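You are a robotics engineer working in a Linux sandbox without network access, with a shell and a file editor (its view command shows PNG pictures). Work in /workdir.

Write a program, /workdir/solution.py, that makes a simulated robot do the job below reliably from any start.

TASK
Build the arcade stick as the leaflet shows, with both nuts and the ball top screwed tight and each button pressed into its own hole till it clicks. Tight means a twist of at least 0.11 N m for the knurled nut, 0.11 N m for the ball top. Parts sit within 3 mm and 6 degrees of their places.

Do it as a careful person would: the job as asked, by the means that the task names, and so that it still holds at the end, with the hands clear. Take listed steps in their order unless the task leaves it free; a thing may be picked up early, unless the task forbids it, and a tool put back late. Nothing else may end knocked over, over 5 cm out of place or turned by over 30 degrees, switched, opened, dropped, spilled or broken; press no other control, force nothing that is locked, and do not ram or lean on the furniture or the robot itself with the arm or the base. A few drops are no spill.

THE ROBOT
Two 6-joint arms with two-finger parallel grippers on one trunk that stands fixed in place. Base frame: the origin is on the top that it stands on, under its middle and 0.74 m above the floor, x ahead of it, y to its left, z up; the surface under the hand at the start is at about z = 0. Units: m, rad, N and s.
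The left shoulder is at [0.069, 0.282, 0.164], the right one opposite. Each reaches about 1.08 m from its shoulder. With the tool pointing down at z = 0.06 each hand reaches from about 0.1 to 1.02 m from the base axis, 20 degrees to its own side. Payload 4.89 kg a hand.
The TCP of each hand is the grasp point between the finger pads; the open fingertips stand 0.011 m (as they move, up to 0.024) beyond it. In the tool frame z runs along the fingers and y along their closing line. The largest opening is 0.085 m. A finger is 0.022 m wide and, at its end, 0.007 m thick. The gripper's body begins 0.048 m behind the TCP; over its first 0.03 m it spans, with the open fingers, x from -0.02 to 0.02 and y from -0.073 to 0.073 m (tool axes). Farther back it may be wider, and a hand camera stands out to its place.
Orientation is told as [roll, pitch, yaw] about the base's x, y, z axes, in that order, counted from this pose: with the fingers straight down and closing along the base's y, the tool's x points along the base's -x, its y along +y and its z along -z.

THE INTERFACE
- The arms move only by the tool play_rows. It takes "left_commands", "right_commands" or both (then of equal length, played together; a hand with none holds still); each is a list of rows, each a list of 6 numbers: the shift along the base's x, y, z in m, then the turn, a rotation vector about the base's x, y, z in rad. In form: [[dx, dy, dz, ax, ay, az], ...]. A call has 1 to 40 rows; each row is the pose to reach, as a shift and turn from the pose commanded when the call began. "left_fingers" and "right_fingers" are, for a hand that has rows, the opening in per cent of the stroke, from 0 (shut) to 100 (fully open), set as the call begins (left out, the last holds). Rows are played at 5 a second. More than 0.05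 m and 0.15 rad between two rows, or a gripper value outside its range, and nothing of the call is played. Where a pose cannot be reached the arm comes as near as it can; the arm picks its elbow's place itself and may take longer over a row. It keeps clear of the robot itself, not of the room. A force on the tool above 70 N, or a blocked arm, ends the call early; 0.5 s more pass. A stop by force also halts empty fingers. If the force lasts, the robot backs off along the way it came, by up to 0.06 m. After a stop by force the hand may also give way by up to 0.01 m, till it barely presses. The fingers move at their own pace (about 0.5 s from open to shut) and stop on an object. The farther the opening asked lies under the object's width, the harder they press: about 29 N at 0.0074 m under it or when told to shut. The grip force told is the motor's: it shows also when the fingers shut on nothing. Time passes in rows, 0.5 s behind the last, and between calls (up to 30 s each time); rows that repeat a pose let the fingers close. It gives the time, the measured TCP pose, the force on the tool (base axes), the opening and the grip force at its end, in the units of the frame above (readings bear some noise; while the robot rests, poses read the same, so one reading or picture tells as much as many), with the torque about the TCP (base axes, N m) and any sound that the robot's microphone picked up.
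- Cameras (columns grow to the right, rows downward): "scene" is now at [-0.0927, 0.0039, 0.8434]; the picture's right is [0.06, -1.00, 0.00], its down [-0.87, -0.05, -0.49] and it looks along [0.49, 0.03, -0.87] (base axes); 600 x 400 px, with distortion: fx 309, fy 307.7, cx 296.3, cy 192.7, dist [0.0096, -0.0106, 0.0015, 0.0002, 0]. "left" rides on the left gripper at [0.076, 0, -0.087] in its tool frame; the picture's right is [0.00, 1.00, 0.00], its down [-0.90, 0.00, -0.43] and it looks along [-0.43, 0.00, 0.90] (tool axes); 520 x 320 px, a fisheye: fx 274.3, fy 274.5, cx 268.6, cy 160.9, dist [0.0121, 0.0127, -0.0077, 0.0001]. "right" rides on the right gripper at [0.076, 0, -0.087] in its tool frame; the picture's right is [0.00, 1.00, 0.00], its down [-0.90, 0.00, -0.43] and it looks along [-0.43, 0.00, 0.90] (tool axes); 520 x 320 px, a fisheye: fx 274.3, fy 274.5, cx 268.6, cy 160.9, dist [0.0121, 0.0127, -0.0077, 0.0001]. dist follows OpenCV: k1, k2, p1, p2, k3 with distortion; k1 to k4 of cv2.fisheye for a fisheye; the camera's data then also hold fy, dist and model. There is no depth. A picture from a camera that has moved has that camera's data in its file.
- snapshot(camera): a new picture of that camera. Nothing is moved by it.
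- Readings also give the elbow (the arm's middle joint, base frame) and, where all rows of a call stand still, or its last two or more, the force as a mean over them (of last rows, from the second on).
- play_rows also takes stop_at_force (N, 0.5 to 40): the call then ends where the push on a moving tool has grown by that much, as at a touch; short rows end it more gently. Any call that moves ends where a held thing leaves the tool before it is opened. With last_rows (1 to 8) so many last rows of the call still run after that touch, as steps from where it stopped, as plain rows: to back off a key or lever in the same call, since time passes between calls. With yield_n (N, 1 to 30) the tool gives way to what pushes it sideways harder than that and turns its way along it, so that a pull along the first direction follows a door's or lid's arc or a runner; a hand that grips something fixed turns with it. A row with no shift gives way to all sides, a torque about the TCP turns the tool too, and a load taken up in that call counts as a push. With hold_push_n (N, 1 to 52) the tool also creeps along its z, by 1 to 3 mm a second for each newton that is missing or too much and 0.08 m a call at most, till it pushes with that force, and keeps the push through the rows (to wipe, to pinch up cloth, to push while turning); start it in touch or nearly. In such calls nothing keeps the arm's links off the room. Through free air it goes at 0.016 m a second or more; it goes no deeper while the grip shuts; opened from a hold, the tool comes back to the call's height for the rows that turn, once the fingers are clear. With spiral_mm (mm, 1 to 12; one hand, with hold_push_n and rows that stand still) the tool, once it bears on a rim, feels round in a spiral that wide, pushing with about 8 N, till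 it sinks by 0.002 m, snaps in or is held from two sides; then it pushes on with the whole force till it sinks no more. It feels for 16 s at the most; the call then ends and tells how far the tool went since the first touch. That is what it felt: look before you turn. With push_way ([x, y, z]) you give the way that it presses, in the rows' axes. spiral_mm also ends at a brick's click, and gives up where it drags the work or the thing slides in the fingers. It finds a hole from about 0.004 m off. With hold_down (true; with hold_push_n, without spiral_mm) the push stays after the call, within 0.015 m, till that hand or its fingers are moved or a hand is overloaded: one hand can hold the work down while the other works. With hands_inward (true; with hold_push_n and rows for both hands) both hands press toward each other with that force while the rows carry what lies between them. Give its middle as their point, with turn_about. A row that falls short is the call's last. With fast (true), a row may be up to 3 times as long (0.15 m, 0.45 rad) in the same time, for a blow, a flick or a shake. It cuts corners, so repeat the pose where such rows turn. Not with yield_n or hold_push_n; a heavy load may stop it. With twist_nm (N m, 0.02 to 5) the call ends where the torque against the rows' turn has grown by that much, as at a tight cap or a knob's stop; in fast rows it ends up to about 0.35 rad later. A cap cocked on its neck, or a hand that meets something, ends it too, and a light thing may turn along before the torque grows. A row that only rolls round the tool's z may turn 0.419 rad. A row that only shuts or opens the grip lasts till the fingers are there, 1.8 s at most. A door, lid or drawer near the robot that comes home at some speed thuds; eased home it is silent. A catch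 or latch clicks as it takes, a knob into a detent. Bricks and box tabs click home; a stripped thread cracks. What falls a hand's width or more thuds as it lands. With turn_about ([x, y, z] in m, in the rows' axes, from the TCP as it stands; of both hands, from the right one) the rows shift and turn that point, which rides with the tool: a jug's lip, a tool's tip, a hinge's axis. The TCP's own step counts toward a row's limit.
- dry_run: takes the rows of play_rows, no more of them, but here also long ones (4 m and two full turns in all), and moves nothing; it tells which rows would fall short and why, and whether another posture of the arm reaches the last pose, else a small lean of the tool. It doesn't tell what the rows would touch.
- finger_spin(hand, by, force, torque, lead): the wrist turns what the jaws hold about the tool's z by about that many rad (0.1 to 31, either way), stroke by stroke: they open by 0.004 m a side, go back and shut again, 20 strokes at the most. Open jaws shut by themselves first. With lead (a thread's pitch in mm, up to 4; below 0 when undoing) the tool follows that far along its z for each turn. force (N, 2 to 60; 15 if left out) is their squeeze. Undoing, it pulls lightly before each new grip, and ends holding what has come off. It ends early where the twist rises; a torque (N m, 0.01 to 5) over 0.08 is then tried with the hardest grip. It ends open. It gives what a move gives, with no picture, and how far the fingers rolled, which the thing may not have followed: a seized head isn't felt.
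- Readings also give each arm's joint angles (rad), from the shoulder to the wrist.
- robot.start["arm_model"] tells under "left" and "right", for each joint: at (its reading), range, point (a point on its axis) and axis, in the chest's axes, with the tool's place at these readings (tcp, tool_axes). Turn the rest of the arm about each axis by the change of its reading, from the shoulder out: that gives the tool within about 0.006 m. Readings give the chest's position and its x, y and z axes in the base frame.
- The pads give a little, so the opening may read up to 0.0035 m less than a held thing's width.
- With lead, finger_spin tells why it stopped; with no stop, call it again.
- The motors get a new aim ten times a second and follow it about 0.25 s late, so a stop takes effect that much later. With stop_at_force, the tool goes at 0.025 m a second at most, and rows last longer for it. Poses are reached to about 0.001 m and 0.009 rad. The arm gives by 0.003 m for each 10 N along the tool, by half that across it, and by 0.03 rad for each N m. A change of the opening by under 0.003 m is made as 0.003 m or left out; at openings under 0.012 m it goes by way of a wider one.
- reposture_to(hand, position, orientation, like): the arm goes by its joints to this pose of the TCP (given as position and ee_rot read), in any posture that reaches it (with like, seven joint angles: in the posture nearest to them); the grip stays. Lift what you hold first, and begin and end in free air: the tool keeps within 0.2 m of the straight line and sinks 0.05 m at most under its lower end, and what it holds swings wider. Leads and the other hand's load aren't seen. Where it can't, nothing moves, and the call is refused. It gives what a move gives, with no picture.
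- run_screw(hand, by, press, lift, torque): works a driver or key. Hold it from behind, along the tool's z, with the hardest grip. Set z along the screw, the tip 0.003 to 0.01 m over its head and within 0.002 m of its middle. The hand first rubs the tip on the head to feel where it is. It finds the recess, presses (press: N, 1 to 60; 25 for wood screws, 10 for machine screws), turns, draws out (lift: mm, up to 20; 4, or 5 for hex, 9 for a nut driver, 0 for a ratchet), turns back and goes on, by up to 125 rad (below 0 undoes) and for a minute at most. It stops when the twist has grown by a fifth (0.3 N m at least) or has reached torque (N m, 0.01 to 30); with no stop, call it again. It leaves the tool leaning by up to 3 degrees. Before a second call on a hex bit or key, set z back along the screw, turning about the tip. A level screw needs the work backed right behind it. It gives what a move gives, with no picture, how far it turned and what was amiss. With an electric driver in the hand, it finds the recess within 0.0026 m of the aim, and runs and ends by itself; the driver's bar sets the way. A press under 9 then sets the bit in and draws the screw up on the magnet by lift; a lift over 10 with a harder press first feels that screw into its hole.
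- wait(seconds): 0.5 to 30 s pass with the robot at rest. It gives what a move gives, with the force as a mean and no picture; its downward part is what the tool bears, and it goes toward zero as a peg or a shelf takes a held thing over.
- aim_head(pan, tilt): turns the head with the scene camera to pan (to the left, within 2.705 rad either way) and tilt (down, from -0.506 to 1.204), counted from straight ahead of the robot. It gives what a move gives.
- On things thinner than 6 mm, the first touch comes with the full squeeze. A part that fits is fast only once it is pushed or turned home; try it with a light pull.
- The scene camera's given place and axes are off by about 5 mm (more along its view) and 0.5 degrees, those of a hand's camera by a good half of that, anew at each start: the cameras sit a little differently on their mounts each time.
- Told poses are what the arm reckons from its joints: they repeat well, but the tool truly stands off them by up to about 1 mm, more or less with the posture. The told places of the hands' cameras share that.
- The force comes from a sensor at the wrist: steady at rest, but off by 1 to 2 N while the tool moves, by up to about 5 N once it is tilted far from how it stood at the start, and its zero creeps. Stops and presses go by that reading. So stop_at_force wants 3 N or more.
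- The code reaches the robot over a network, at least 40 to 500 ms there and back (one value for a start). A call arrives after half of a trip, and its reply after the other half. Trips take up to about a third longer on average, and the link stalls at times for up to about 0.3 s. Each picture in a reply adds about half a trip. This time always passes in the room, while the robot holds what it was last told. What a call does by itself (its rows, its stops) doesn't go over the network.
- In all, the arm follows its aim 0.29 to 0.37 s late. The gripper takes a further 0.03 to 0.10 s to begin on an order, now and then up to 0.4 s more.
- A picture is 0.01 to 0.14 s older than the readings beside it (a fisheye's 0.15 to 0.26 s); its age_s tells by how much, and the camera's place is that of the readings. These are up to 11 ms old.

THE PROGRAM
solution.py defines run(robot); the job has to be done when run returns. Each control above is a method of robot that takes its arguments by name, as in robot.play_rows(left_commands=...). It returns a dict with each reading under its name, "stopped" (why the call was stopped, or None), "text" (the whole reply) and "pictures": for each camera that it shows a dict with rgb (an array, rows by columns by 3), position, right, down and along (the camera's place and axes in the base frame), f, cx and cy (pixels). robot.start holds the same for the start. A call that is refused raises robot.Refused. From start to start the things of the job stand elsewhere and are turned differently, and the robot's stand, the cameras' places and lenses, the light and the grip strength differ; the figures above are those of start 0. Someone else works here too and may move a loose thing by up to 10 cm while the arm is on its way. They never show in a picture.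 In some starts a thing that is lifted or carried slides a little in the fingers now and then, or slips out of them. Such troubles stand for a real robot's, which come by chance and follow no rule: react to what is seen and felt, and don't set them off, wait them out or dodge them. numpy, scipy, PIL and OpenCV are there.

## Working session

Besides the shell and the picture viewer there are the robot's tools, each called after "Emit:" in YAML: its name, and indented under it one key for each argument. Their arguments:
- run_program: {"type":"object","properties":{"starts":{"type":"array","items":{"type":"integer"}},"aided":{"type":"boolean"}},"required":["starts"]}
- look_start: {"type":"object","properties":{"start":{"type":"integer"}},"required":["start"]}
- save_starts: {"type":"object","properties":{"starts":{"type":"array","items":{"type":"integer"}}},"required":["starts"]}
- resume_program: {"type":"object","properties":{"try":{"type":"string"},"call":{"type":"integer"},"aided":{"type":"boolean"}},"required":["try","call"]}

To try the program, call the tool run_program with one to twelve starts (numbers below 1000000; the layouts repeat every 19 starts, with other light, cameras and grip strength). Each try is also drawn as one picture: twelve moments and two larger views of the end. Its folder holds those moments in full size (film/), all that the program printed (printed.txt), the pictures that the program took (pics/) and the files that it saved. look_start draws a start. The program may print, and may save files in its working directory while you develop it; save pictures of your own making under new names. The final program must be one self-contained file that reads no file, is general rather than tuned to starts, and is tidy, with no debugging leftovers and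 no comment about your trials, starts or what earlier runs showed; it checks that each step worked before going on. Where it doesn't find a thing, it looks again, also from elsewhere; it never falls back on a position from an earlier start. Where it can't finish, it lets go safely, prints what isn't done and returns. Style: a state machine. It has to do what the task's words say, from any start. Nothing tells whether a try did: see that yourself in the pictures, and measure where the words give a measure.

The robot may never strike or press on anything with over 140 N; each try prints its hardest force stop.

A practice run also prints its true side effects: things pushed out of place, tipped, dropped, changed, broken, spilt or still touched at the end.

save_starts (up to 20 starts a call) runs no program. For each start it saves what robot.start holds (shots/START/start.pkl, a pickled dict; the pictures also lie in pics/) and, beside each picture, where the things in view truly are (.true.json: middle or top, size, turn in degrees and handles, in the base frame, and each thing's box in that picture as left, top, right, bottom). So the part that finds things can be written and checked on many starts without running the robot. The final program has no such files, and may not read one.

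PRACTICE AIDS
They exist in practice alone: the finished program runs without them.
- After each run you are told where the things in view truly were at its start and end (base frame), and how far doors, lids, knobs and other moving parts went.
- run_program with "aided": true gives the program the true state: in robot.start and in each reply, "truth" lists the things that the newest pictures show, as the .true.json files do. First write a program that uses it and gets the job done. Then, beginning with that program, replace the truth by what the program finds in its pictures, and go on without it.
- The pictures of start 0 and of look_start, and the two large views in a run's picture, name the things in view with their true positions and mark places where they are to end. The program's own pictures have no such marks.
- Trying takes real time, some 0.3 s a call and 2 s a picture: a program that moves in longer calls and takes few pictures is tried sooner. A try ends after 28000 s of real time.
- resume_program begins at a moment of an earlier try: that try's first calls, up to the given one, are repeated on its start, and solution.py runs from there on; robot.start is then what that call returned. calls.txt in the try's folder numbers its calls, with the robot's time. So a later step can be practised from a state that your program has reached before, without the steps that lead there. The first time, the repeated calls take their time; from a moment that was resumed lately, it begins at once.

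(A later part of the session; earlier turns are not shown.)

```bash
cd /workdir; cat dev/s6_job.py | head -420
```

```text
# ---------------------------------------------------------------- the job

# Heights are those of the part's foot over the panel, in mm: where it meets the top of what it goes on or
# in, how low it must get in the fingers and how low it may, and where it ends. `push` is the force (N) at
# which lowering ends, `lead` the pitch (mm) of its thread. A step without a spot goes on the lever's shaft.
Step = namedtuple("Step", "kind hole spot entry inside lowest seat push lead")
STEPS = ([Step(LEVER, None, WELL, 0, -27.5, -33, -29.5, 4, 0)]
         + [Step(NUT, None, WELL + [0, reach], 9, 8.3, 5, 2.5, 4, 0.7) for reach in (-STUD_REACH, STUD_REACH)]
         + [Step(COVER, None, None, 44, 27, 0, 2.5, 7, 0), Step(WASHER, None, None, 44, 27, 3, 2.5, 5, 0),
            Step(BALL, None, None, 44, 42.6, 38, 35, 4, 1.0)]
         + [Step(BUTTONS[name], name, hole(name), 0, -3, -6.5, -20, 8, 0)
            for name in ("red", "yellow", "green", "start", "orange", "blue", "white")])
TIGHT, THREAD_TURN = 0.16, (31.0, 46.0)
BUTTON_TOP, MOST_PUSH = 0.008, 55.0
MOST_TROUBLES, MOST_REGRIPS, MOST_TIME = 12, 7, 9000.0

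# Views of the case (yaw, height, tilt), and of the bench from the tray's middle (x, y to the side, yaw, tilt).
CASE_VIEWS = ((0.0, 0.14, 0.4), (1.0, 0.13, 0.0), (-0.6, 0.11, 0.0), (-2.2, 0.13, 0.0),
              (0.4, 0.17, 0.25), (-1.4, 0.16, 0.0), (2.0, 0.16, 0.0), (0.0, 0.16, 0.0))
BENCH_VIEWS = ((0.12, 0.14, 0, 0.2), (0.12, 0.34, 0, 0.1), (-0.02, 0.36, 0, 0.35), (-0.06, 0.33, 0, 0.8),
               (-0.06, 0.14, 0, 0.35))
OTHER_VIEWS = ((-0.05, 0.0, 0, 0.6), (0.12, 0.0, 0, 0.2), (0.20, 0.33, 0, -0.2), (0.12, 0.36, -1.57, 0.5),
               (-0.05, 0.36, -1.2, 0.6), (-0.13, 0.20, -0.9, 0.8), (0.0, 0.22, -1.57, 0.3), (-0.10, 0.42, -0.5, 0.9),
               (0.08, 0.08, 2.4, 0.0), (0.02, 0.15, 1.57, 0.3))
# Where one hand shows the ball to the other, from the tray's middle.
MEETING = np.array([0.02, 0.0, 0.26])


class Progress:
    """What has been tried and reached in the present step."""

    def __init__(self):
        self.troubles = 0
        self.target = self.last_place = self.lookouts = self.shun = None
        self.refuted, self.set_downs, self.ball_axis = [], [], UP
        self.plumb = self.hole_seen = self.placed = self.fast = False
        self.turned = 0.0

    def is_screwed_home(self):
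        """Whether the part got tight after as many turns as its thread has."""
        return self.fast and THREAD_TURN[0] < self.turned < THREAD_TURN[1]


class Job:
    """The state machine. Each state does one thing, checks it, and returns the next state."""

    def __init__(self, robot):
        self.robot, self.reply, self.pictures = robot, dict(robot.start), dict(robot.start["pictures"])
        self.arms = [Arm(self, hand) for hand in HANDS]
        self.arm, self.room, self.planner = self.arms[0], None, None
        self.steps, self.shaft, self.progress = list(STEPS), WELL, Progress()

    def call(self, name, **arguments):
        try:
            reply = getattr(self.robot, name)(**arguments)
        except self.robot.Refused as refusal:
            raise Trouble(f"{name} was refused: {refusal}") from None
        self.reply = {**self.reply, "stopped": None, **reply}
        self.pictures.update(reply.get("pictures") or {})

    def run(self):
        state = self.orient
        while state:
            state = self.advance(state)

    def advance(self, state):
        try:
            return state()
        except (Trouble, ValueError) as trouble:
            print(f"{state.__name__}: {trouble}")
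            self.progress.troubles += 1
            hopeless = self.progress.troubles >= MOST_TROUBLES or self.reply["time"] > MOST_TIME
            return self.finish if hopeless else self.recover

    # -- helpers

    @property
    def step(self):
        return self.steps[0]

    @property
    def wanted(self):
        return [step.kind for step in self.steps]

    @property
    def spot(self):
        return self.shaft if self.step.spot is None else self.step.spot

    def over_spot(self, height):
        """The middle of the step's part when its foot is this many mm over the panel."""
        return self.room.on_case([*self.spot, height * MM + self.step.kind.foot])

    def other(self, arm):
        return self.arms[arm is self.arms[0]]

    def nearer(self, point):
        return self.arms[bool(point[1] < self.room.tray.middle[1])]

    def try_go(self, arm, position, attitude, opening=None):
        way = self.planner.allows(arm, position, attitude) and self.planner.route(arm, position, attitude, opening)
        if way:
            arm.follow(way, opening)
        return bool(way)

    def go(self, arm, position, attitude, opening=None, rises=1):
        """Goes to the pose or, with `rises`, to the first clear one of so many over it."""
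        if not any(self.try_go(arm, position + 0.015 * rise * UP, attitude, opening) for rise in range(rises)):
            raise Trouble(f"no way for the {arm.hand} arm")

    def park(self, arm):
        if arm.miss((self.planner.home(arm), np.eye(3))) > 10:
            self.go(arm, self.planner.home(arm), np.eye(3))

    def use(self, arm):
        self.park(self.other(arm))
        self.arm = arm

    def scan(self):
        view = self.arm.look()
        self.room.notice(view, self.wanted)
        return view

    def scan_from(self, x, y, yaw, tilt):
        arm = self.arm
        position = at_height(self.room.tray.middle + [x, y * arm.side, 0.0], 0.2)
        return self.scan() if self.try_go(arm, position, leaning(yaw * arm.side, tilt), STROKE) else None

    def locate_case(self, view):
        """Measures the case anew, for it slides when worked on; tells whether the view shows enough of it."""
        room = self.room
        outline = panel_outline(room.filled, not room.fitted)
        pose, edges = fit_panel(view, room.case, outline)
        if len(edges[0]) < 45:
            score, pose = search_panel(view, room.filled, not room.fitted, room.case, (0.26, 0.26))
            pose, edges = fit_panel(view, pose, outline)
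            if score < 0.6 or len(edges[0]) < 60:
                return False
        room.case = pose
        return True

    def case_views(self):
        """Views of the whole panel, one after the other, with the case measured in each."""
        arm, shown = self.arm, False
        for height, attitude in itertools.product((0.15, 0.19), self.attitudes_across()):
            position = at_height(self.room.case, height) + 0.03 * attitude[:, 0]
            if self.try_go(arm, position, attitude, None if arm.held else STROKE):
                view = arm.look()
                if self.locate_case(view):
                    shown = True
                    yield view
        if not shown:
            raise Trouble("the case is not in sight")

    def attitudes_across(self):
        """The hand's two attitudes in which the fingers close along the case's length, the easier one first."""
        position = at_height(self.room.case, 0.1)
        return sorted((yawed(self.room.case[3] + side * math.pi / 2) for side in (1, -1)),
                      key=lambda attitude: self.planner.effort(self.arm, position, attitude))

    def working_attitude(self):
        """The hand's attitude over the step's place; for a button, one that clears what is on the case."""
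        arm, step, position = self.arm, self.step, at_height(self.over_spot(0), 0.088)
        reliefs = self.planner.reliefs()

        def cost(attitude):
            near = crowding(reliefs, swept(position, attitude, step.kind.width + 0.01)) if step.hole else 0.0
            return near + self.planner.effort(arm, position, attitude) + 20 * (not self.planner.allows(arm, position, attitude))

        return min([yawed(k * math.pi / 12) for k in range(24)] if step.hole else self.attitudes_across(), key=cost)

    def let_go(self, opening):
        self.arm.held = None
        self.arm.set_fingers(opening)

    # -- states: getting to know the bench

    def orient(self):
        """Finds the tray and the case with the head's camera."""
        view = View(self.pictures["scene"])
        tray = search_tray(view)
        score, case = search_panel(view, (), True, tray.middle, (0.3, 0.45))
        if tray.score < 0.45 or score < 0.7:
            turn_aside = self.progress.troubles % 3 - 1
            for arm in self.arms:
                arm.move([0.48, (0.28 + 0.03 * turn_aside) * arm.side, 0.34], np.eye(3))
            self.call("aim_head", pan=0.15 * turn_aside, tilt=1.05)
            self.call("snapshot", camera="scene")
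            raise Trouble("the tray and the case are not both in sight")
        self.room = Room(tray, case, [arm.shoulder for arm in self.arms])
        self.planner = Planner(self.room, self.arms)
        return self.calibrate

    def calibrate(self):
        """Measures how a hand's camera is mounted, on the case's holes."""
        arm = next(arm for arm in self.arms[::-1] if arm.mount is None)
        self.use(arm)
        pictures, edges, pose = [], [], self.room.case
        for yaw, height, tilt in CASE_VIEWS:
            position = at_height(pose, height) + (0.01 + 0.05 * tilt) * heading(yaw * arm.side)
            if len(pictures) < 4 and self.try_go(arm, position, leaning(yaw * arm.side, tilt), STROKE):
                view = arm.look()
                rough = search_panel(view, (), True, pose, (0.17, 0.17) if pictures else (0.26, 0.26))[1]
                rough, seen = fit_panel(view, rough, panel_outline((), True), free_height=True)
                if len(seen[0]) > 60:
                    pose, pictures, edges = rough, pictures + [view.picture], edges + [seen]
        if len(pictures) < 3:
            raise Trouble("the case is not in sight")
        pose, mount, miss = fit_mount(pictures, edges, pose)
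        if miss > 0.4:
            raise Trouble(f"the {arm.hand} camera's views of the case disagree")
        tray = self.room.tray
        self.room.set_tray(tray._replace(middle=tray.middle + at_height(pose - self.room.case, 0.0).clip(-0.015, 0.015)))
        self.room.case, arm.mount = pose, mount
        return self.survey

    def survey(self):
        """Looks over the arm's half of the bench."""
        views = [view for view in (self.scan_from(*place) for place in BENCH_VIEWS) if view]
        tray = self.room.tray
        if views:
            self.room.set_tray(fit(TRAY, views, tray.middle, tray.axes, freedom((8, 8, 0), (0, 0, 1)), (9, 6, 4, 2)))
        return self.calibrate if self.other(self.arm).mount is None else self.find

    # -- states: getting a part in hand

    def find(self):
        """Follows the best lead to the step's part, and measures the part from near by."""
        kind, progress = self.step.kind, self.progress
        leads = [lead for lead in self.room.leads(kind) if all(apart(lead.middle, old) > 0.01 for old in progress.refuted)]
        if not leads or leads[0].score < (0.35 if progress.lookouts == [] else 0.45):
            return self.search
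        lead = leads[0]
        progress.refuted.append(lead.middle)
        if progress.last_place is None:
            progress.last_place = lead.middle
        seen = self.examine(lead)
        self.room.forget(lead.middle, kind)
        if seen is None:
            return self.find
        self.room.forget(seen.middle)
        self.room.loose.append(seen)
        progress.target, progress.last_place, progress.lookouts, progress.refuted = seen, seen.middle, None, []
        in_place = np.linalg.norm(seen.middle - self.over_spot(self.step.seat)) < 3 * MM and seen.axes[2, 2] > 0.9
        return self.judge if in_place else self.pick

    def examine(self, lead):
        """The part as three near views show it, or None if the lead was false."""
        kind, views = lead.kind, []
        standing = lead if kind is LEVER else lead._replace(axes=np.eye(3))
        for arm in (self.nearer(lead.middle), self.other(self.nearer(lead.middle))):
            self.use(arm)
            try:
                grasp, way = self.planner.best(arm, self.planner.grasps(arm, standing, self.progress.shun))
                break
            except Trouble:
                continue
        else:
            return None
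        for offset in ((0.025, 0.05, 0.01), (0.025, -0.05, 0.01), (0.05, 0, 0.02), (0, 0, 0.05)):
            if len(views) < 2 and self.try_go(arm, way[-1][0] + grasp.attitude @ offset, grasp.attitude, grasp.opening):
                views.append(self.scan())
        self.go(arm, way[-1][0], grasp.attitude, grasp.opening, rises=3)
        views.append(self.scan())
        near = [seen for seen in self.room.leads(kind) if apart(seen.middle, lead.middle) < 0.025]
        seen = self.room.identify(near[0] if near else lead, views, self.wanted)
        if seen and kind is BALL:
            way_in, clear = max((ball_hole(view, seen.middle) for view in views), key=lambda found: found[1])
            seen = seen._replace(axes=upright_axes(-way_in if clear > 0.3 else self.progress.ball_axis))
        return seen

    def search(self):
        """Looks from one more place: first about where the part was last, then all over the bench."""
        progress = self.progress
        if progress.lookouts is None:
            last = self.room.tray.middle if progress.last_place is None else progress.last_place
            arm, (x, y, _) = self.nearer(last), last - self.room.tray.middle
            progress.lookouts = [(arm, x + ahead, abs(y) + aside, 0.0, tilt) for ahead, aside, tilt in
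                                 ((0.04, 0, 0.1), (-0.03, 0.06, 0.35), (0.10, -0.06, 0.0))]
            progress.lookouts += [(each, *place) for each in (arm, self.other(arm)) for place in BENCH_VIEWS + OTHER_VIEWS]
        if not progress.lookouts:
            progress.lookouts, progress.refuted, self.room.mislaid = None, [], self.step.kind
            progress.troubles += 3
            raise Trouble(f"the {self.step.kind.name} is nowhere to be seen")
        arm, *place = progress.lookouts.pop(0)
        self.use(arm)
        self.scan_from(*place)
        return self.find

    def pick(self):
        """Takes the part, and checks that it is between the pads and comes up freely."""
        arm, progress, seen = self.arm, self.progress, self.progress.target
        grasp, way = self.planner.best(arm, self.planner.grasps(arm, seen, progress.shun))
        arm.follow(way, grasp.opening)
        if arm.touch(grasp.position, 8, 4 * MM, gentle=0.010):
            arm.bumps.append(grasp.position + HAND_LENGTH * grasp.attitude[:, 2])
            raise Trouble(f"something is in the way to the {seen.kind.name}")
        arm.set_fingers(0.0)
        if abs(arm.width - seen.kind.width) > 2.2 * MM and (seen.axes[2, 2] > 0.9 or arm.width < 0.6 * seen.kind.width):
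            raise Trouble(f"the fingers closed to {arm.width / MM:.1f} mm on the {seen.kind.name}")
        held = arm.to_hand(seen)
        arm.held = held._replace(middle=held.middle * [1, 0, 1])
        progress.plumb = grasp.attitude[2, 2] > 0.999 and abs(arm.width - seen.kind.width) < 2.2 * MM
        self.room.forget(seen.middle)
        if arm.touch(arm.aim + 0.008 * UP, 9, 4 * MM):
            self.let_go(grasp.opening)
            progress.refuted.append(seen.middle)
            raise Trouble(f"what was taken for the {seen.kind.name} is stuck")
        arm.move(arm.aim + 0.042 * UP, step=0.02)
        return self.inspect if seen.kind is BALL else self.carry if progress.plumb and is_square(arm.held) else self.set_down

    def inspect(self):
        """Shows the ball's underside to the other hand's camera, to see where its hole is."""
        arm, viewer, progress = self.arm, self.other(self.arm), self.progress
        side, meeting, found = arm.side * math.pi / 2, self.room.tray.middle + MEETING, []
        for attitude in (leaning(side, 1.1), leaning(-side, -0.35)):
            self.go(arm, meeting - attitude @ arm.held.middle, attitude)
            if not found:
                facing = leaning(side, -1.0)
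                self.go(viewer, meeting + [0, -0.19 * arm.side, 0.01] - facing @ CAMERA_AT, facing, STROKE)
            for view in (viewer.look(), arm.look(past_load=False)):
                ball = fit(BALL, [view], arm.to_base(arm.held).middle, np.eye(3), freedom((4, 4, 4)), (12, 7, 4, 2, 2))
                way_in, clear = ball_hole(view, ball.middle)
                found.append((clear * (ball.score > 0.35), len(found), -way_in @ arm.attitude))
            if max(found)[0] > 0.3:
                break
        viewer.move(viewer.aim + [0, -0.06 * arm.side, 0.03])
        self.park(viewer)
        clear, _, axis = max(found)
        progress.hole_seen = clear > 0.3
        arm.held = arm.held._replace(axes=upright_axes(axis if progress.hole_seen else UP))
        return self.carry if progress.hole_seen and progress.plumb and is_square(arm.held) else self.set_down

    def set_down(self):
        """Stands the part on a free spot, to take it again squarely."""
        arm, progress, kind = self.arm, self.progress, self.arm.held.kind
        for _ in range(3):
            pose, way = self.planner.best(arm, self.planner.set_downs(arm, progress.set_downs))
            arm.follow(way)
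            points = swept(pose.position, pose.attitude, pose.opening)
            expected = crowding(self.planner.reliefs(), points)
            self.scan()
            if crowding(self.planner.reliefs(), points) < expected + 4:
                break
        arm.move(pose.position + 0.02 * pose.attitude[:, 2], step=0.02)
        arm.touch(pose.position, 3)
        left = arm.to_base(arm.held)
        self.let_go(pose.opening)
        arm.move(pose.position + APPROACH * pose.attitude[:, 2], step=0.02)
        if kind is BALL:
            progress.ball_axis = left.axes[:, 2] if left.axes[2, 2] < 0.9 else UP
            progress.shun = None if progress.hole_seen else pose.attitude[:, 1]
        self.room.loose.append(left._replace(score=0.9))
        progress.last_place = left.middle
        progress.set_downs.append(left.middle)
        if len(progress.set_downs) > MOST_REGRIPS:
            raise Trouble(f"the {kind.name} will not stand")
        return self.find

    # -- states: putting it in its place

    def carry(self):
        """Brings the part over its place; measures that place, and whether the part has slid in the fingers."""
        arm, step, before = self.arm, self.step, self.over_spot(0)
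        attitude = self.working_attitude()
        position = self.over_spot(step.entry + 20) - attitude @ arm.held.middle
        self.go(arm, position + attitude[:, 0] * (0.03 if step.hole else 0.0), attitude, rises=7)
        if not self.locate_case(arm.look()):
            next(self.case_views())
            self.go(arm, position, attitude, rises=7)
            arm.look()
        if apart(before, self.over_spot(0)) > 5 * MM:
            return self.carry
        seen = arm.load_seen()
        if seen.score > 0.35 and apart(seen.middle, arm.held.middle) > 2.5 * MM:
            print(f"carry: the {step.kind.name} has slid in the fingers")
            return self.set_down
        return self.insert

    def insert(self):
        """Lowers the part onto or into its place, and checks by the depth that it went in."""
        arm, step, held = self.arm, self.step, self.arm.held
        attitude = arm.aim_attitude
        if step.kind is LEVER:
            attitude = yawed(wrap(self.room.case[3] - math.atan2(*(attitude @ held.axes)[1::-1, 0]), math.pi)) @ attitude
        level = self.over_spot(0) - attitude @ held.middle
        lowest, inside = level[2] + step.lowest * MM, level[2] + step.inside * MM
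        arm.move(at_height(level, arm.aim[2]), attitude, rest=0)
        arm.settle(level + (step.entry + 8) * MM * UP, attitude)
        self.progress.placed, self.progress.fast, self.progress.turned = True, False, 0.0
        touched = arm.touch(at_height(level, lowest), step.push)
        if inside < arm.position[2] < level[2] + max(step.entry + 3, 12) * MM:
            arm.feel_around()
            inside += MM
            if not step.lead and lowest + 3 * MM < arm.position[2] < inside:
                arm.touch(at_height(arm.aim, lowest), step.push)
        height = arm.position[2]
        beside = not touched or height < lowest or apart(arm.position, level) > 3.5 * MM
        if height > inside or step.lead and beside:
            arm.move(at_height(arm.aim, level[2] + (step.entry + 20) * MM), step=0.01)
            raise Trouble(f"the {step.kind.name} stopped at {(height - level[2]) / MM:.1f} mm")
        return self.screw if step.lead else self.release

    def screw(self):
        """Turns the part on till it is tight."""
        arm, step, progress = self.arm, self.step, self.progress
        arm.held, height = None, arm.position[2]
        for _ in range(4):
            self.call("finger_spin", hand=arm.hand, by=31, lead=step.lead, torque=TIGHT)
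            arm.sync()
            rolled, text = float(self.reply["fingers rolled"]), self.reply["text"]
            progress.turned += rolled
            progress.fast = "rose to the torque" in text
            if progress.fast:
                arm.move(arm.aim + 0.04 * UP, step=0.02)
                return self.verify
            if "nothing" in text or progress.turned > 1.5 * THREAD_TURN[1]:
                break
            height -= min(rolled, THREAD_TURN[1] - progress.turned + rolled) * step.lead * MM / (2 * math.pi)
```

```bash
cd /workdir; sed -n 420,560p dev/s6_job.py; cat dev/s5_plan.py
```

```text
            height -= min(rolled, THREAD_TURN[1] - progress.turned + rolled) * step.lead * MM / (2 * math.pi)
            if arm.position[2] < height - MM:
                arm.move(at_height(arm.aim, height))
        raise Trouble(f"the {step.kind.name} does not get tight")

    def release(self):
        arm = self.arm
        self.let_go(self.step.kind.width + 0.008)
        arm.move(arm.aim + (0.015 if self.step.hole else 0.05) * UP, step=0.02)
        return self.press if self.step.hole else self.verify

    def press(self):
        """Presses the button with the shut fingertips, harder and harder, till it clicks."""
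        arm, name = self.arm, self.step.kind.name
        top = self.room.on_case([*self.spot, BUTTON_TOP + tip_depth(0.0)])
        arm.move(opening=0.0, rest=3)
        arm.settle(top + 0.012 * UP, arm.aim_attitude)
        free = arm.read("contact_force")
        if not arm.touch(top - 0.003 * UP, 3) or arm.position[2] > top[2] + 0.005:
            self.progress.placed = False
            self.room.mislaid = self.step.kind
            raise Trouble(f"the {name} is not in its hole")
        while True:
            clicked = "snap" in self.reply["text"] or "click" in self.reply["text"]
            push = arm.read("contact_force") - free
            if clicked or push[2] > MOST_PUSH or self.reply["stopped"] and push[2] > 30 or arm.aim[2] < top[2] - 0.03:
                break
            arm.play([(arm.aim + at_height(push * 0.1 * MM, -2.5 * MM), arm.aim_attitude)])
        proud = arm.position[2] - top[2]
        arm.follow(arm.line(at_height(arm.aim, top[2] + 0.03), arm.aim_attitude, 0.01))
        self.progress.fast = abs(proud) < 2 * MM and (clicked or push[2] > MOST_PUSH and proud < 0.8 * MM)
        if not self.progress.fast:
            raise Trouble(f"the {name} did not click home ({proud / MM:.1f} mm proud)")
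        return self.verify

    def verify(self):
        """Looks, if need be from several sides, whether the part is at its place."""
        step, kind, progress = self.step, self.step.kind, self.progress
        for view in self.case_views():
            if step.hole and (kind.colour == "black" or shows_colour(view, kind.colour, self.over_spot(-6))):
                return self.judge
            if not step.hole:
                progress.target = self.room.on_spot(view, kind, self.over_spot(step.seat), (step.entry - step.seat) * MM)
                if progress.target or progress.is_screwed_home():
                    return self.judge
        return self.missing

    def judge(self):
        """Decides what is still to be done to a part that is at its place."""
        step, progress = self.step, self.progress
        progress.placed = True
        if step.hole:
            return self.next_step if progress.fast else self.reach_button
        if progress.is_screwed_home():
            return self.next_step
        down = progress.target.middle[2] < self.over_spot(step.seat + (6.0 if step.kind is COVER else 2.5))[2]
        if step.lead:
            return self.next_step if down and progress.fast else self.regrip
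        return self.next_step if down else self.pick

    def next_step(self):
        """Books the step as done."""
        step, room = self.step, self.room
        if step.kind is LEVER:
            self.shaft = localised(room.case, self.progress.target.middle)
        room.fitted.append((step.kind, np.array([*self.spot, step.seat * MM + step.kind.foot])))
        room.filled |= {step.hole} - {None}
        room.loose = [seen for seen in room.loose if not room.over_case(seen.middle)]
        room.mislaid, self.progress = None, Progress()
        self.steps.pop(0)
        return self.find if self.steps else self.finish

    # -- states: trouble and the end

    def missing(self):
        """Turns to looking for a part that is not in its place, on the case too."""
        self.progress.placed = self.progress.fast = False
        self.progress.last_place, self.room.mislaid = self.over_spot(0), self.step.kind
        raise Trouble(f"the {self.step.kind.name} is not in its place")

    def reach_button(self):
        """Comes over a button that lies loose in its hole."""
        self.go(self.arm, self.room.on_case([*self.spot, 0.055]), self.working_attitude(), 0.0, rises=5)
        return self.press

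    def regrip(self):
        """Comes down around a threaded part that is on but not home; one that jammed is undone first."""
        arm, step, kind, progress = self.arm, self.step, self.step.kind, self.progress
        position = at_height(self.over_spot(0), progress.target.middle[2] + kind.level - kind.reach + tip_depth(kind.width))
        self.go(arm, position + 0.04 * UP, self.working_attitude(), kind.width + 0.012, rises=4)
        if arm.touch(position, 6, 4 * MM):
            raise Trouble(f"something is in the way to the {kind.name}")
        if not progress.fast:
            return self.screw
        self.call("finger_spin", hand=arm.hand, by=-min(31.0, progress.turned + 2 * math.pi), lead=-step.lead, force=30)
        progress.fast, progress.turned = False, 0.0
        raise Trouble(f"the {kind.name} had jammed on its thread")

    def recover(self):
        """Gets the hand clear, and takes the work up again where that makes sense."""
        if self.room is None:
            return self.orient
        arm, progress = self.arm, self.progress
        for each in self.arms:
            each.sync()
        if arm.has_lost_hold():
            progress.last_place, progress.lookouts, self.room.mislaid = arm.position, None, arm.held.kind
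            progress.placed, arm.held = apart(arm.position, self.over_spot(0)) < 0.04, None
        if not arm.held and arm.read("grip_force") > 5 and arm.width > 2 * MM:
            arm.set_fingers(arm.width + 0.008)
        if arm.aim[2] < 0.13:
            arm.touch(arm.aim + 0.04 * arm.aim_attitude[:, 2], 12, 5 * MM)
        if any(each.mount is None for each in self.arms):
            return self.calibrate
        if arm.held:
            progress.placed = False
            self.park(self.other(arm))
            return self.set_down
        return self.verify if progress.placed else self.find

    def put_away(self):
        if self.arm.held:
            self.set_down()

    def finish(self):
        """Puts down what is still held, takes the hands clear, and says what is left to do."""
        actions = [self.recover, self.put_away] * bool(self.steps)
        actions += [functools.partial(self.park, arm) for arm in (self.arm, self.other(self.arm))]
        for action in actions if self.room else ():
            try:
                action()
            except (Trouble, ValueError) as trouble:
                print(f"finish: {trouble}")
        print("Not done: " + ", ".join(kind.name for kind in self.wanted) if self.steps else "The arcade stick is built.")


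def run(robot):
    Job(robot).run()


# ---------------------------------------------------------------- planning

Pose = namedtuple("Pose", "cost position attitude opening")

# How far the hand may lean over the bench with its camera on the upper side, and on the lower one.
LEAN_UP, LEAN_DOWN = math.radians(62), math.radians(40)
APPROACH = 0.06


def is_square(held):
    """Whether a part lies along the hand's axis, in the middle of the pads."""
    return held.axes[2, 2] > 0.997 and abs(held.middle[0]) < 2 * MM


def crowding(reliefs, points):
    """A cost for the nearness of these points to the relief, given as widened more and more."""
    depths = [(height_at(relief, points) - points[..., 2]).max() for relief in reliefs]
    return 8.0 * (depths[0] > 0) + 300 * max(depths[0], 0) + 1.0 * (depths[1] > 0) + 0.3 * (depths[2] > 0)


def swept(position, attitude, opening):
    """The hand's points on its way to the pose along its own axis."""
    backs = np.array([0.0, 0.008, 0.02, 0.04, APPROACH])[:, None, None] * UP
    return position + (hand_points(opening) + backs) @ attitude.T


def rightings(held):
    """Leans of the hand that stand the held part more or less upright. Each has a cost for what tilt is left
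    and for how far the part would fall, and the TCP's height over the floor at the touch."""
    twist = turn_vector(upright_axes(held.axes[:, 2]).T)
    full, hand = np.linalg.norm(twist), hand_points(held.kind.width)
    limit = LEAN_DOWN + (LEAN_UP - LEAN_DOWN) * max(0.0, unit(twist)[1])
    for lean in sorted({0.0, min(full, limit + 0.03), min(full, limit - 0.15), min(full, limit - 0.4)}):
        attitude = turn(unit(twist) * lean)
        part, lowest = (blocks_of(held)[0] @ attitude[2]).min(), (hand @ attitude[2]).min()
        cost = 6.0 * (full - lean) + 400 * max(0.0, part - lowest - 2 * MM)
        yield cost, attitude, -min(part + 3 * MM, lowest - 0.7 * MM)


class Planner:
    """Chooses grasps, places to set a part down, and ways between them."""

    def __init__(self, room, arms):
        self.room, self.arms = room, arms

    def reliefs(self, without=None):
        relief = self.room.relief(without)
        return [widened(relief, margin * MM) for margin in (2, 4, 8)]

    def home(self, arm):
        return np.array([self.room.tray.middle[0] + 0.05, self.room.tray.middle[1] + 0.29 * arm.side, 0.24])

    def intrusion(self, arm, position, attitude):
        """How far the arm in this pose comes too near the room, the other arm or where it once met something."""
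        other = self.arms[arm is self.arms[0]]
        mine, theirs = arm.spheres(position, attitude), other.spheres(other.aim, other.aim_attitude)
        gaps = np.linalg.norm(mine[0][:, None] - theirs[0], axis=-1) - mine[1][:, None] - theirs[1]
        wrist = position + HAND_LENGTH * attitude[:, 2]
        return max(self.room.overreach(arm.links(position, attitude)), 0.015 - gaps.min(),
                   *(0.025 - np.linalg.norm(wrist - bump) for bump in arm.bumps))

    def allows(self, arm, position, attitude, approach=0.0):
        return all(abs(arm.roll(place, attitude)) < ROLL_LIMIT and self.intrusion(arm, place, attitude) == 0
                   for place in [position, position + approach * attitude[:, 2]][:1 + bool(approach)])

    def route(self, arm, position, attitude, opening=None, onward=None):
        """The lowest clear way to the pose from which the hand can go `onward`, or None."""
        relief, points = widened(self.room.relief(), 0.008), arm.points(opening)
        start, refusals = (arm.aim, arm.aim_attitude), 0
        allowed = self.intrusion(arm, *start) + 0.005

        def is_clear(pose):
            hand = pose[0] + points @ pose[1].T
            return (height_at(relief, hand) < hand[:, 2] - 0.008).all()

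        for hub, height in itertools.product((False, True), (0.0, 0.10, 0.125, 0.15, 0.18, 0.24)):
            stops = [(at_height(arm.aim, max(height, arm.aim[2])), arm.aim_attitude)]
            stops += [(at_height(self.home(arm), max(height, 0.15)), np.eye(3))] * hub
            stops += [(at_height(position, max(height, position[2])), attitude), (position, attitude)]
            legs = [arm.line(*stop, start=last) for last, stop in zip([start] + stops, stops)]
            poses = [pose for leg in legs for pose in leg + leg[-1:] * (len(leg) > 1)]
            if (refusals > hub or not all(is_clear(pose) for leg in legs[1:] for pose in leg)
                    or any(self.intrusion(arm, *pose) > allowed for pose in poses)):
                continue
            if arm.can(poses, [] if onward is None else arm.line(onward, attitude, start=stops[-1])):
                return poses
            refusals = hub + 1
        return None

    def best(self, arm, poses):
        """The cheapest pose that the arm can come up to along the hand's axis, with the way to its approach."""
        poses, failed = list(poses), 0
        relief = widened(self.room.relief(), 0.008)
        costs = np.array([pose.cost for pose in poses])
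        wrists = np.array([pose.position + HAND_LENGTH * pose.attitude[:, 2] for pose in poses])
        while failed < 16 and np.isfinite(costs).any():
            index = costs.argmin()
            pose, costs[index] = poses[index], np.inf
            if not self.allows(arm, pose.position, pose.attitude, APPROACH):
                continue
            for approach in (APPROACH, 0.09, 0.12):
                before = pose.position + approach * pose.attitude[:, 2]
                hand = before + arm.points(pose.opening) @ pose.attitude.T
                if (height_at(relief, hand) < hand[:, 2] - 0.008).all():
                    way = self.route(arm, before, pose.attitude, pose.opening, pose.position)
                    if way:
                        return pose, way
                    break
            costs += 0.8 * (np.linalg.norm(wrists - wrists[index], axis=1) < 0.03)
            failed += 1
        raise Trouble(f"no way for the {arm.hand} arm")

    def effort(self, arm, position, attitude):
        roll = arm.roll(position, attitude)
        return 0.08 * abs(roll) + 0.05 * abs(roll - arm.roll(arm.aim, arm.aim_attitude))

    def grasps(self, arm, seen, shun=None):
        """Ways to take the part: straight down if it stands, else leaning toward its top so as to right it."""
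        kind, axis = seen.kind, seen.axes[:, 2]
        reliefs, lean = self.reliefs(seen), angle_between(axis, UP)
        floor = max(seen.middle[2] - kind.rest(axis), PANEL_Z * self.room.over_case(seen.middle))
        floor -= 0.004 * (kind is WASHER and 0.012 < floor < PANEL_Z - MM)
        target, toward = seen.middle + kind.level * axis, math.atan2(axis[1], axis[0])
        if kind is LEVER:
            yaws = math.atan2(*seen.axes[1::-1, 0]) + np.array([0.5, -0.5]) * math.pi
        elif 0.3 < lean < 2.9 and kind is not BALL:
            yaws = toward + np.array([0.0, math.pi])
        else:
            yaws = toward + np.radians(np.arange(0, 360, 10))
        reach = kind.reach if lean < 0.3 else min(kind.reach, 0.5 * kind.radius)
        for yaw, tilt in itertools.product(yaws, np.radians([0, 17, 30, 40, 50, 60, -17, -30, -40])):
            attitude = leaning(yaw, tilt)
            ahead, back = attitude[:, 0], attitude[:, 2]
            if not self.allows(arm, target + 0.02 * back, attitude):
                continue
            effort = self.effort(arm, target, attitude) + 0.5 * abs(tilt)
            effort += 0.0 if shun is None else 4.0 * abs(attitude[:, 1] @ shun)
            lowest = floor + (0.4 if kind is WASHER else 1.5) * MM + 0.011 * abs(ahead[2])
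            for slide in np.array([0, 4, -4, 7, -7] if kind is not BALL else [0]) * MM:
                depth = min(reach, (target[2] + slide * ahead[2] - lowest) / back[2])
                position = target + slide * ahead + (tip_depth(kind.width) - depth) * back
                held = seen._replace(middle=(seen.middle - position) @ attitude, axes=attitude.T @ seen.axes)
                cost = effort + 120 * abs(slide) + 1500 * max(0.0, min(reach, 3 * MM) - depth)
                cost += 2.0 * (tilt != 0 or not is_square(held)) + min(way[0] for way in rightings(held))
                for gap, dearer in ((0.010, 0.0), (0.005, 0.4)) if depth > 0 else ():
                    opening = kind.width + gap
                    yield Pose(cost + dearer + crowding(reliefs, swept(position, attitude, opening)),
                               position, attitude, opening)

    def free_spots(self, arm, count=8):
        """Points on the tray's floor, open to the hand from straight above, and how far each is from everything."""
        level = np.abs(self.room.relief() - TRAY.floor) < MM
        room = cv2.distanceTransform(level.astype(np.uint8), cv2.DIST_L2, 5) * CELL
        room *= arm.side * (CELLS[..., 1] - self.room.tray.middle[1]) > -0.03
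        spots = []
        while len(spots) < count and room.any():
            cell = np.unravel_index(room.argmax(), room.shape)
            if all(self.allows(arm, CELLS[cell] + shift, np.eye(3)) for shift in (0.03 * UP, *circle(0.008, 0.12, 4))):
                spots.append((CELLS[cell] + TRAY.floor * UP, float(room[cell])))
                room *= np.linalg.norm(CELLS - CELLS[cell], axis=-1) > 0.03
            room *= np.linalg.norm(CELLS - CELLS[cell], axis=-1) > 0.01
        return spots

    def set_downs(self, arm, used):
        """Ways to set the held part on a free spot, as nearly upright as may be; spots often `used` count less."""
        held, reliefs = arm.held, self.reliefs()
        opening = held.kind.width + 0.008
        for (spot, room), (cost, lean, height) in itertools.product(self.free_spots(arm), rightings(held)):
            cost += 60 * max(0.0, held.kind.radius + 0.03 - room) + 10 * (room < held.kind.radius + 0.004)
            cost += 0.7 * max(0, sum(apart(spot, old) < 0.02 for old in used) - 1)
            for yaw in np.radians(np.arange(0, 360, 15)):
                attitude = yawed(yaw) @ lean
                position = at_height(spot - attitude @ held.middle, spot[2] + height)
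                load = position + (blocks_of(held)[0] @ attitude.T + 0.006 * UP)
                points = np.vstack([*swept(position, attitude, opening), load])
                yield Pose(cost + self.effort(arm, position, attitude) + crowding(reliefs, points),
                           position, attitude, opening)
```

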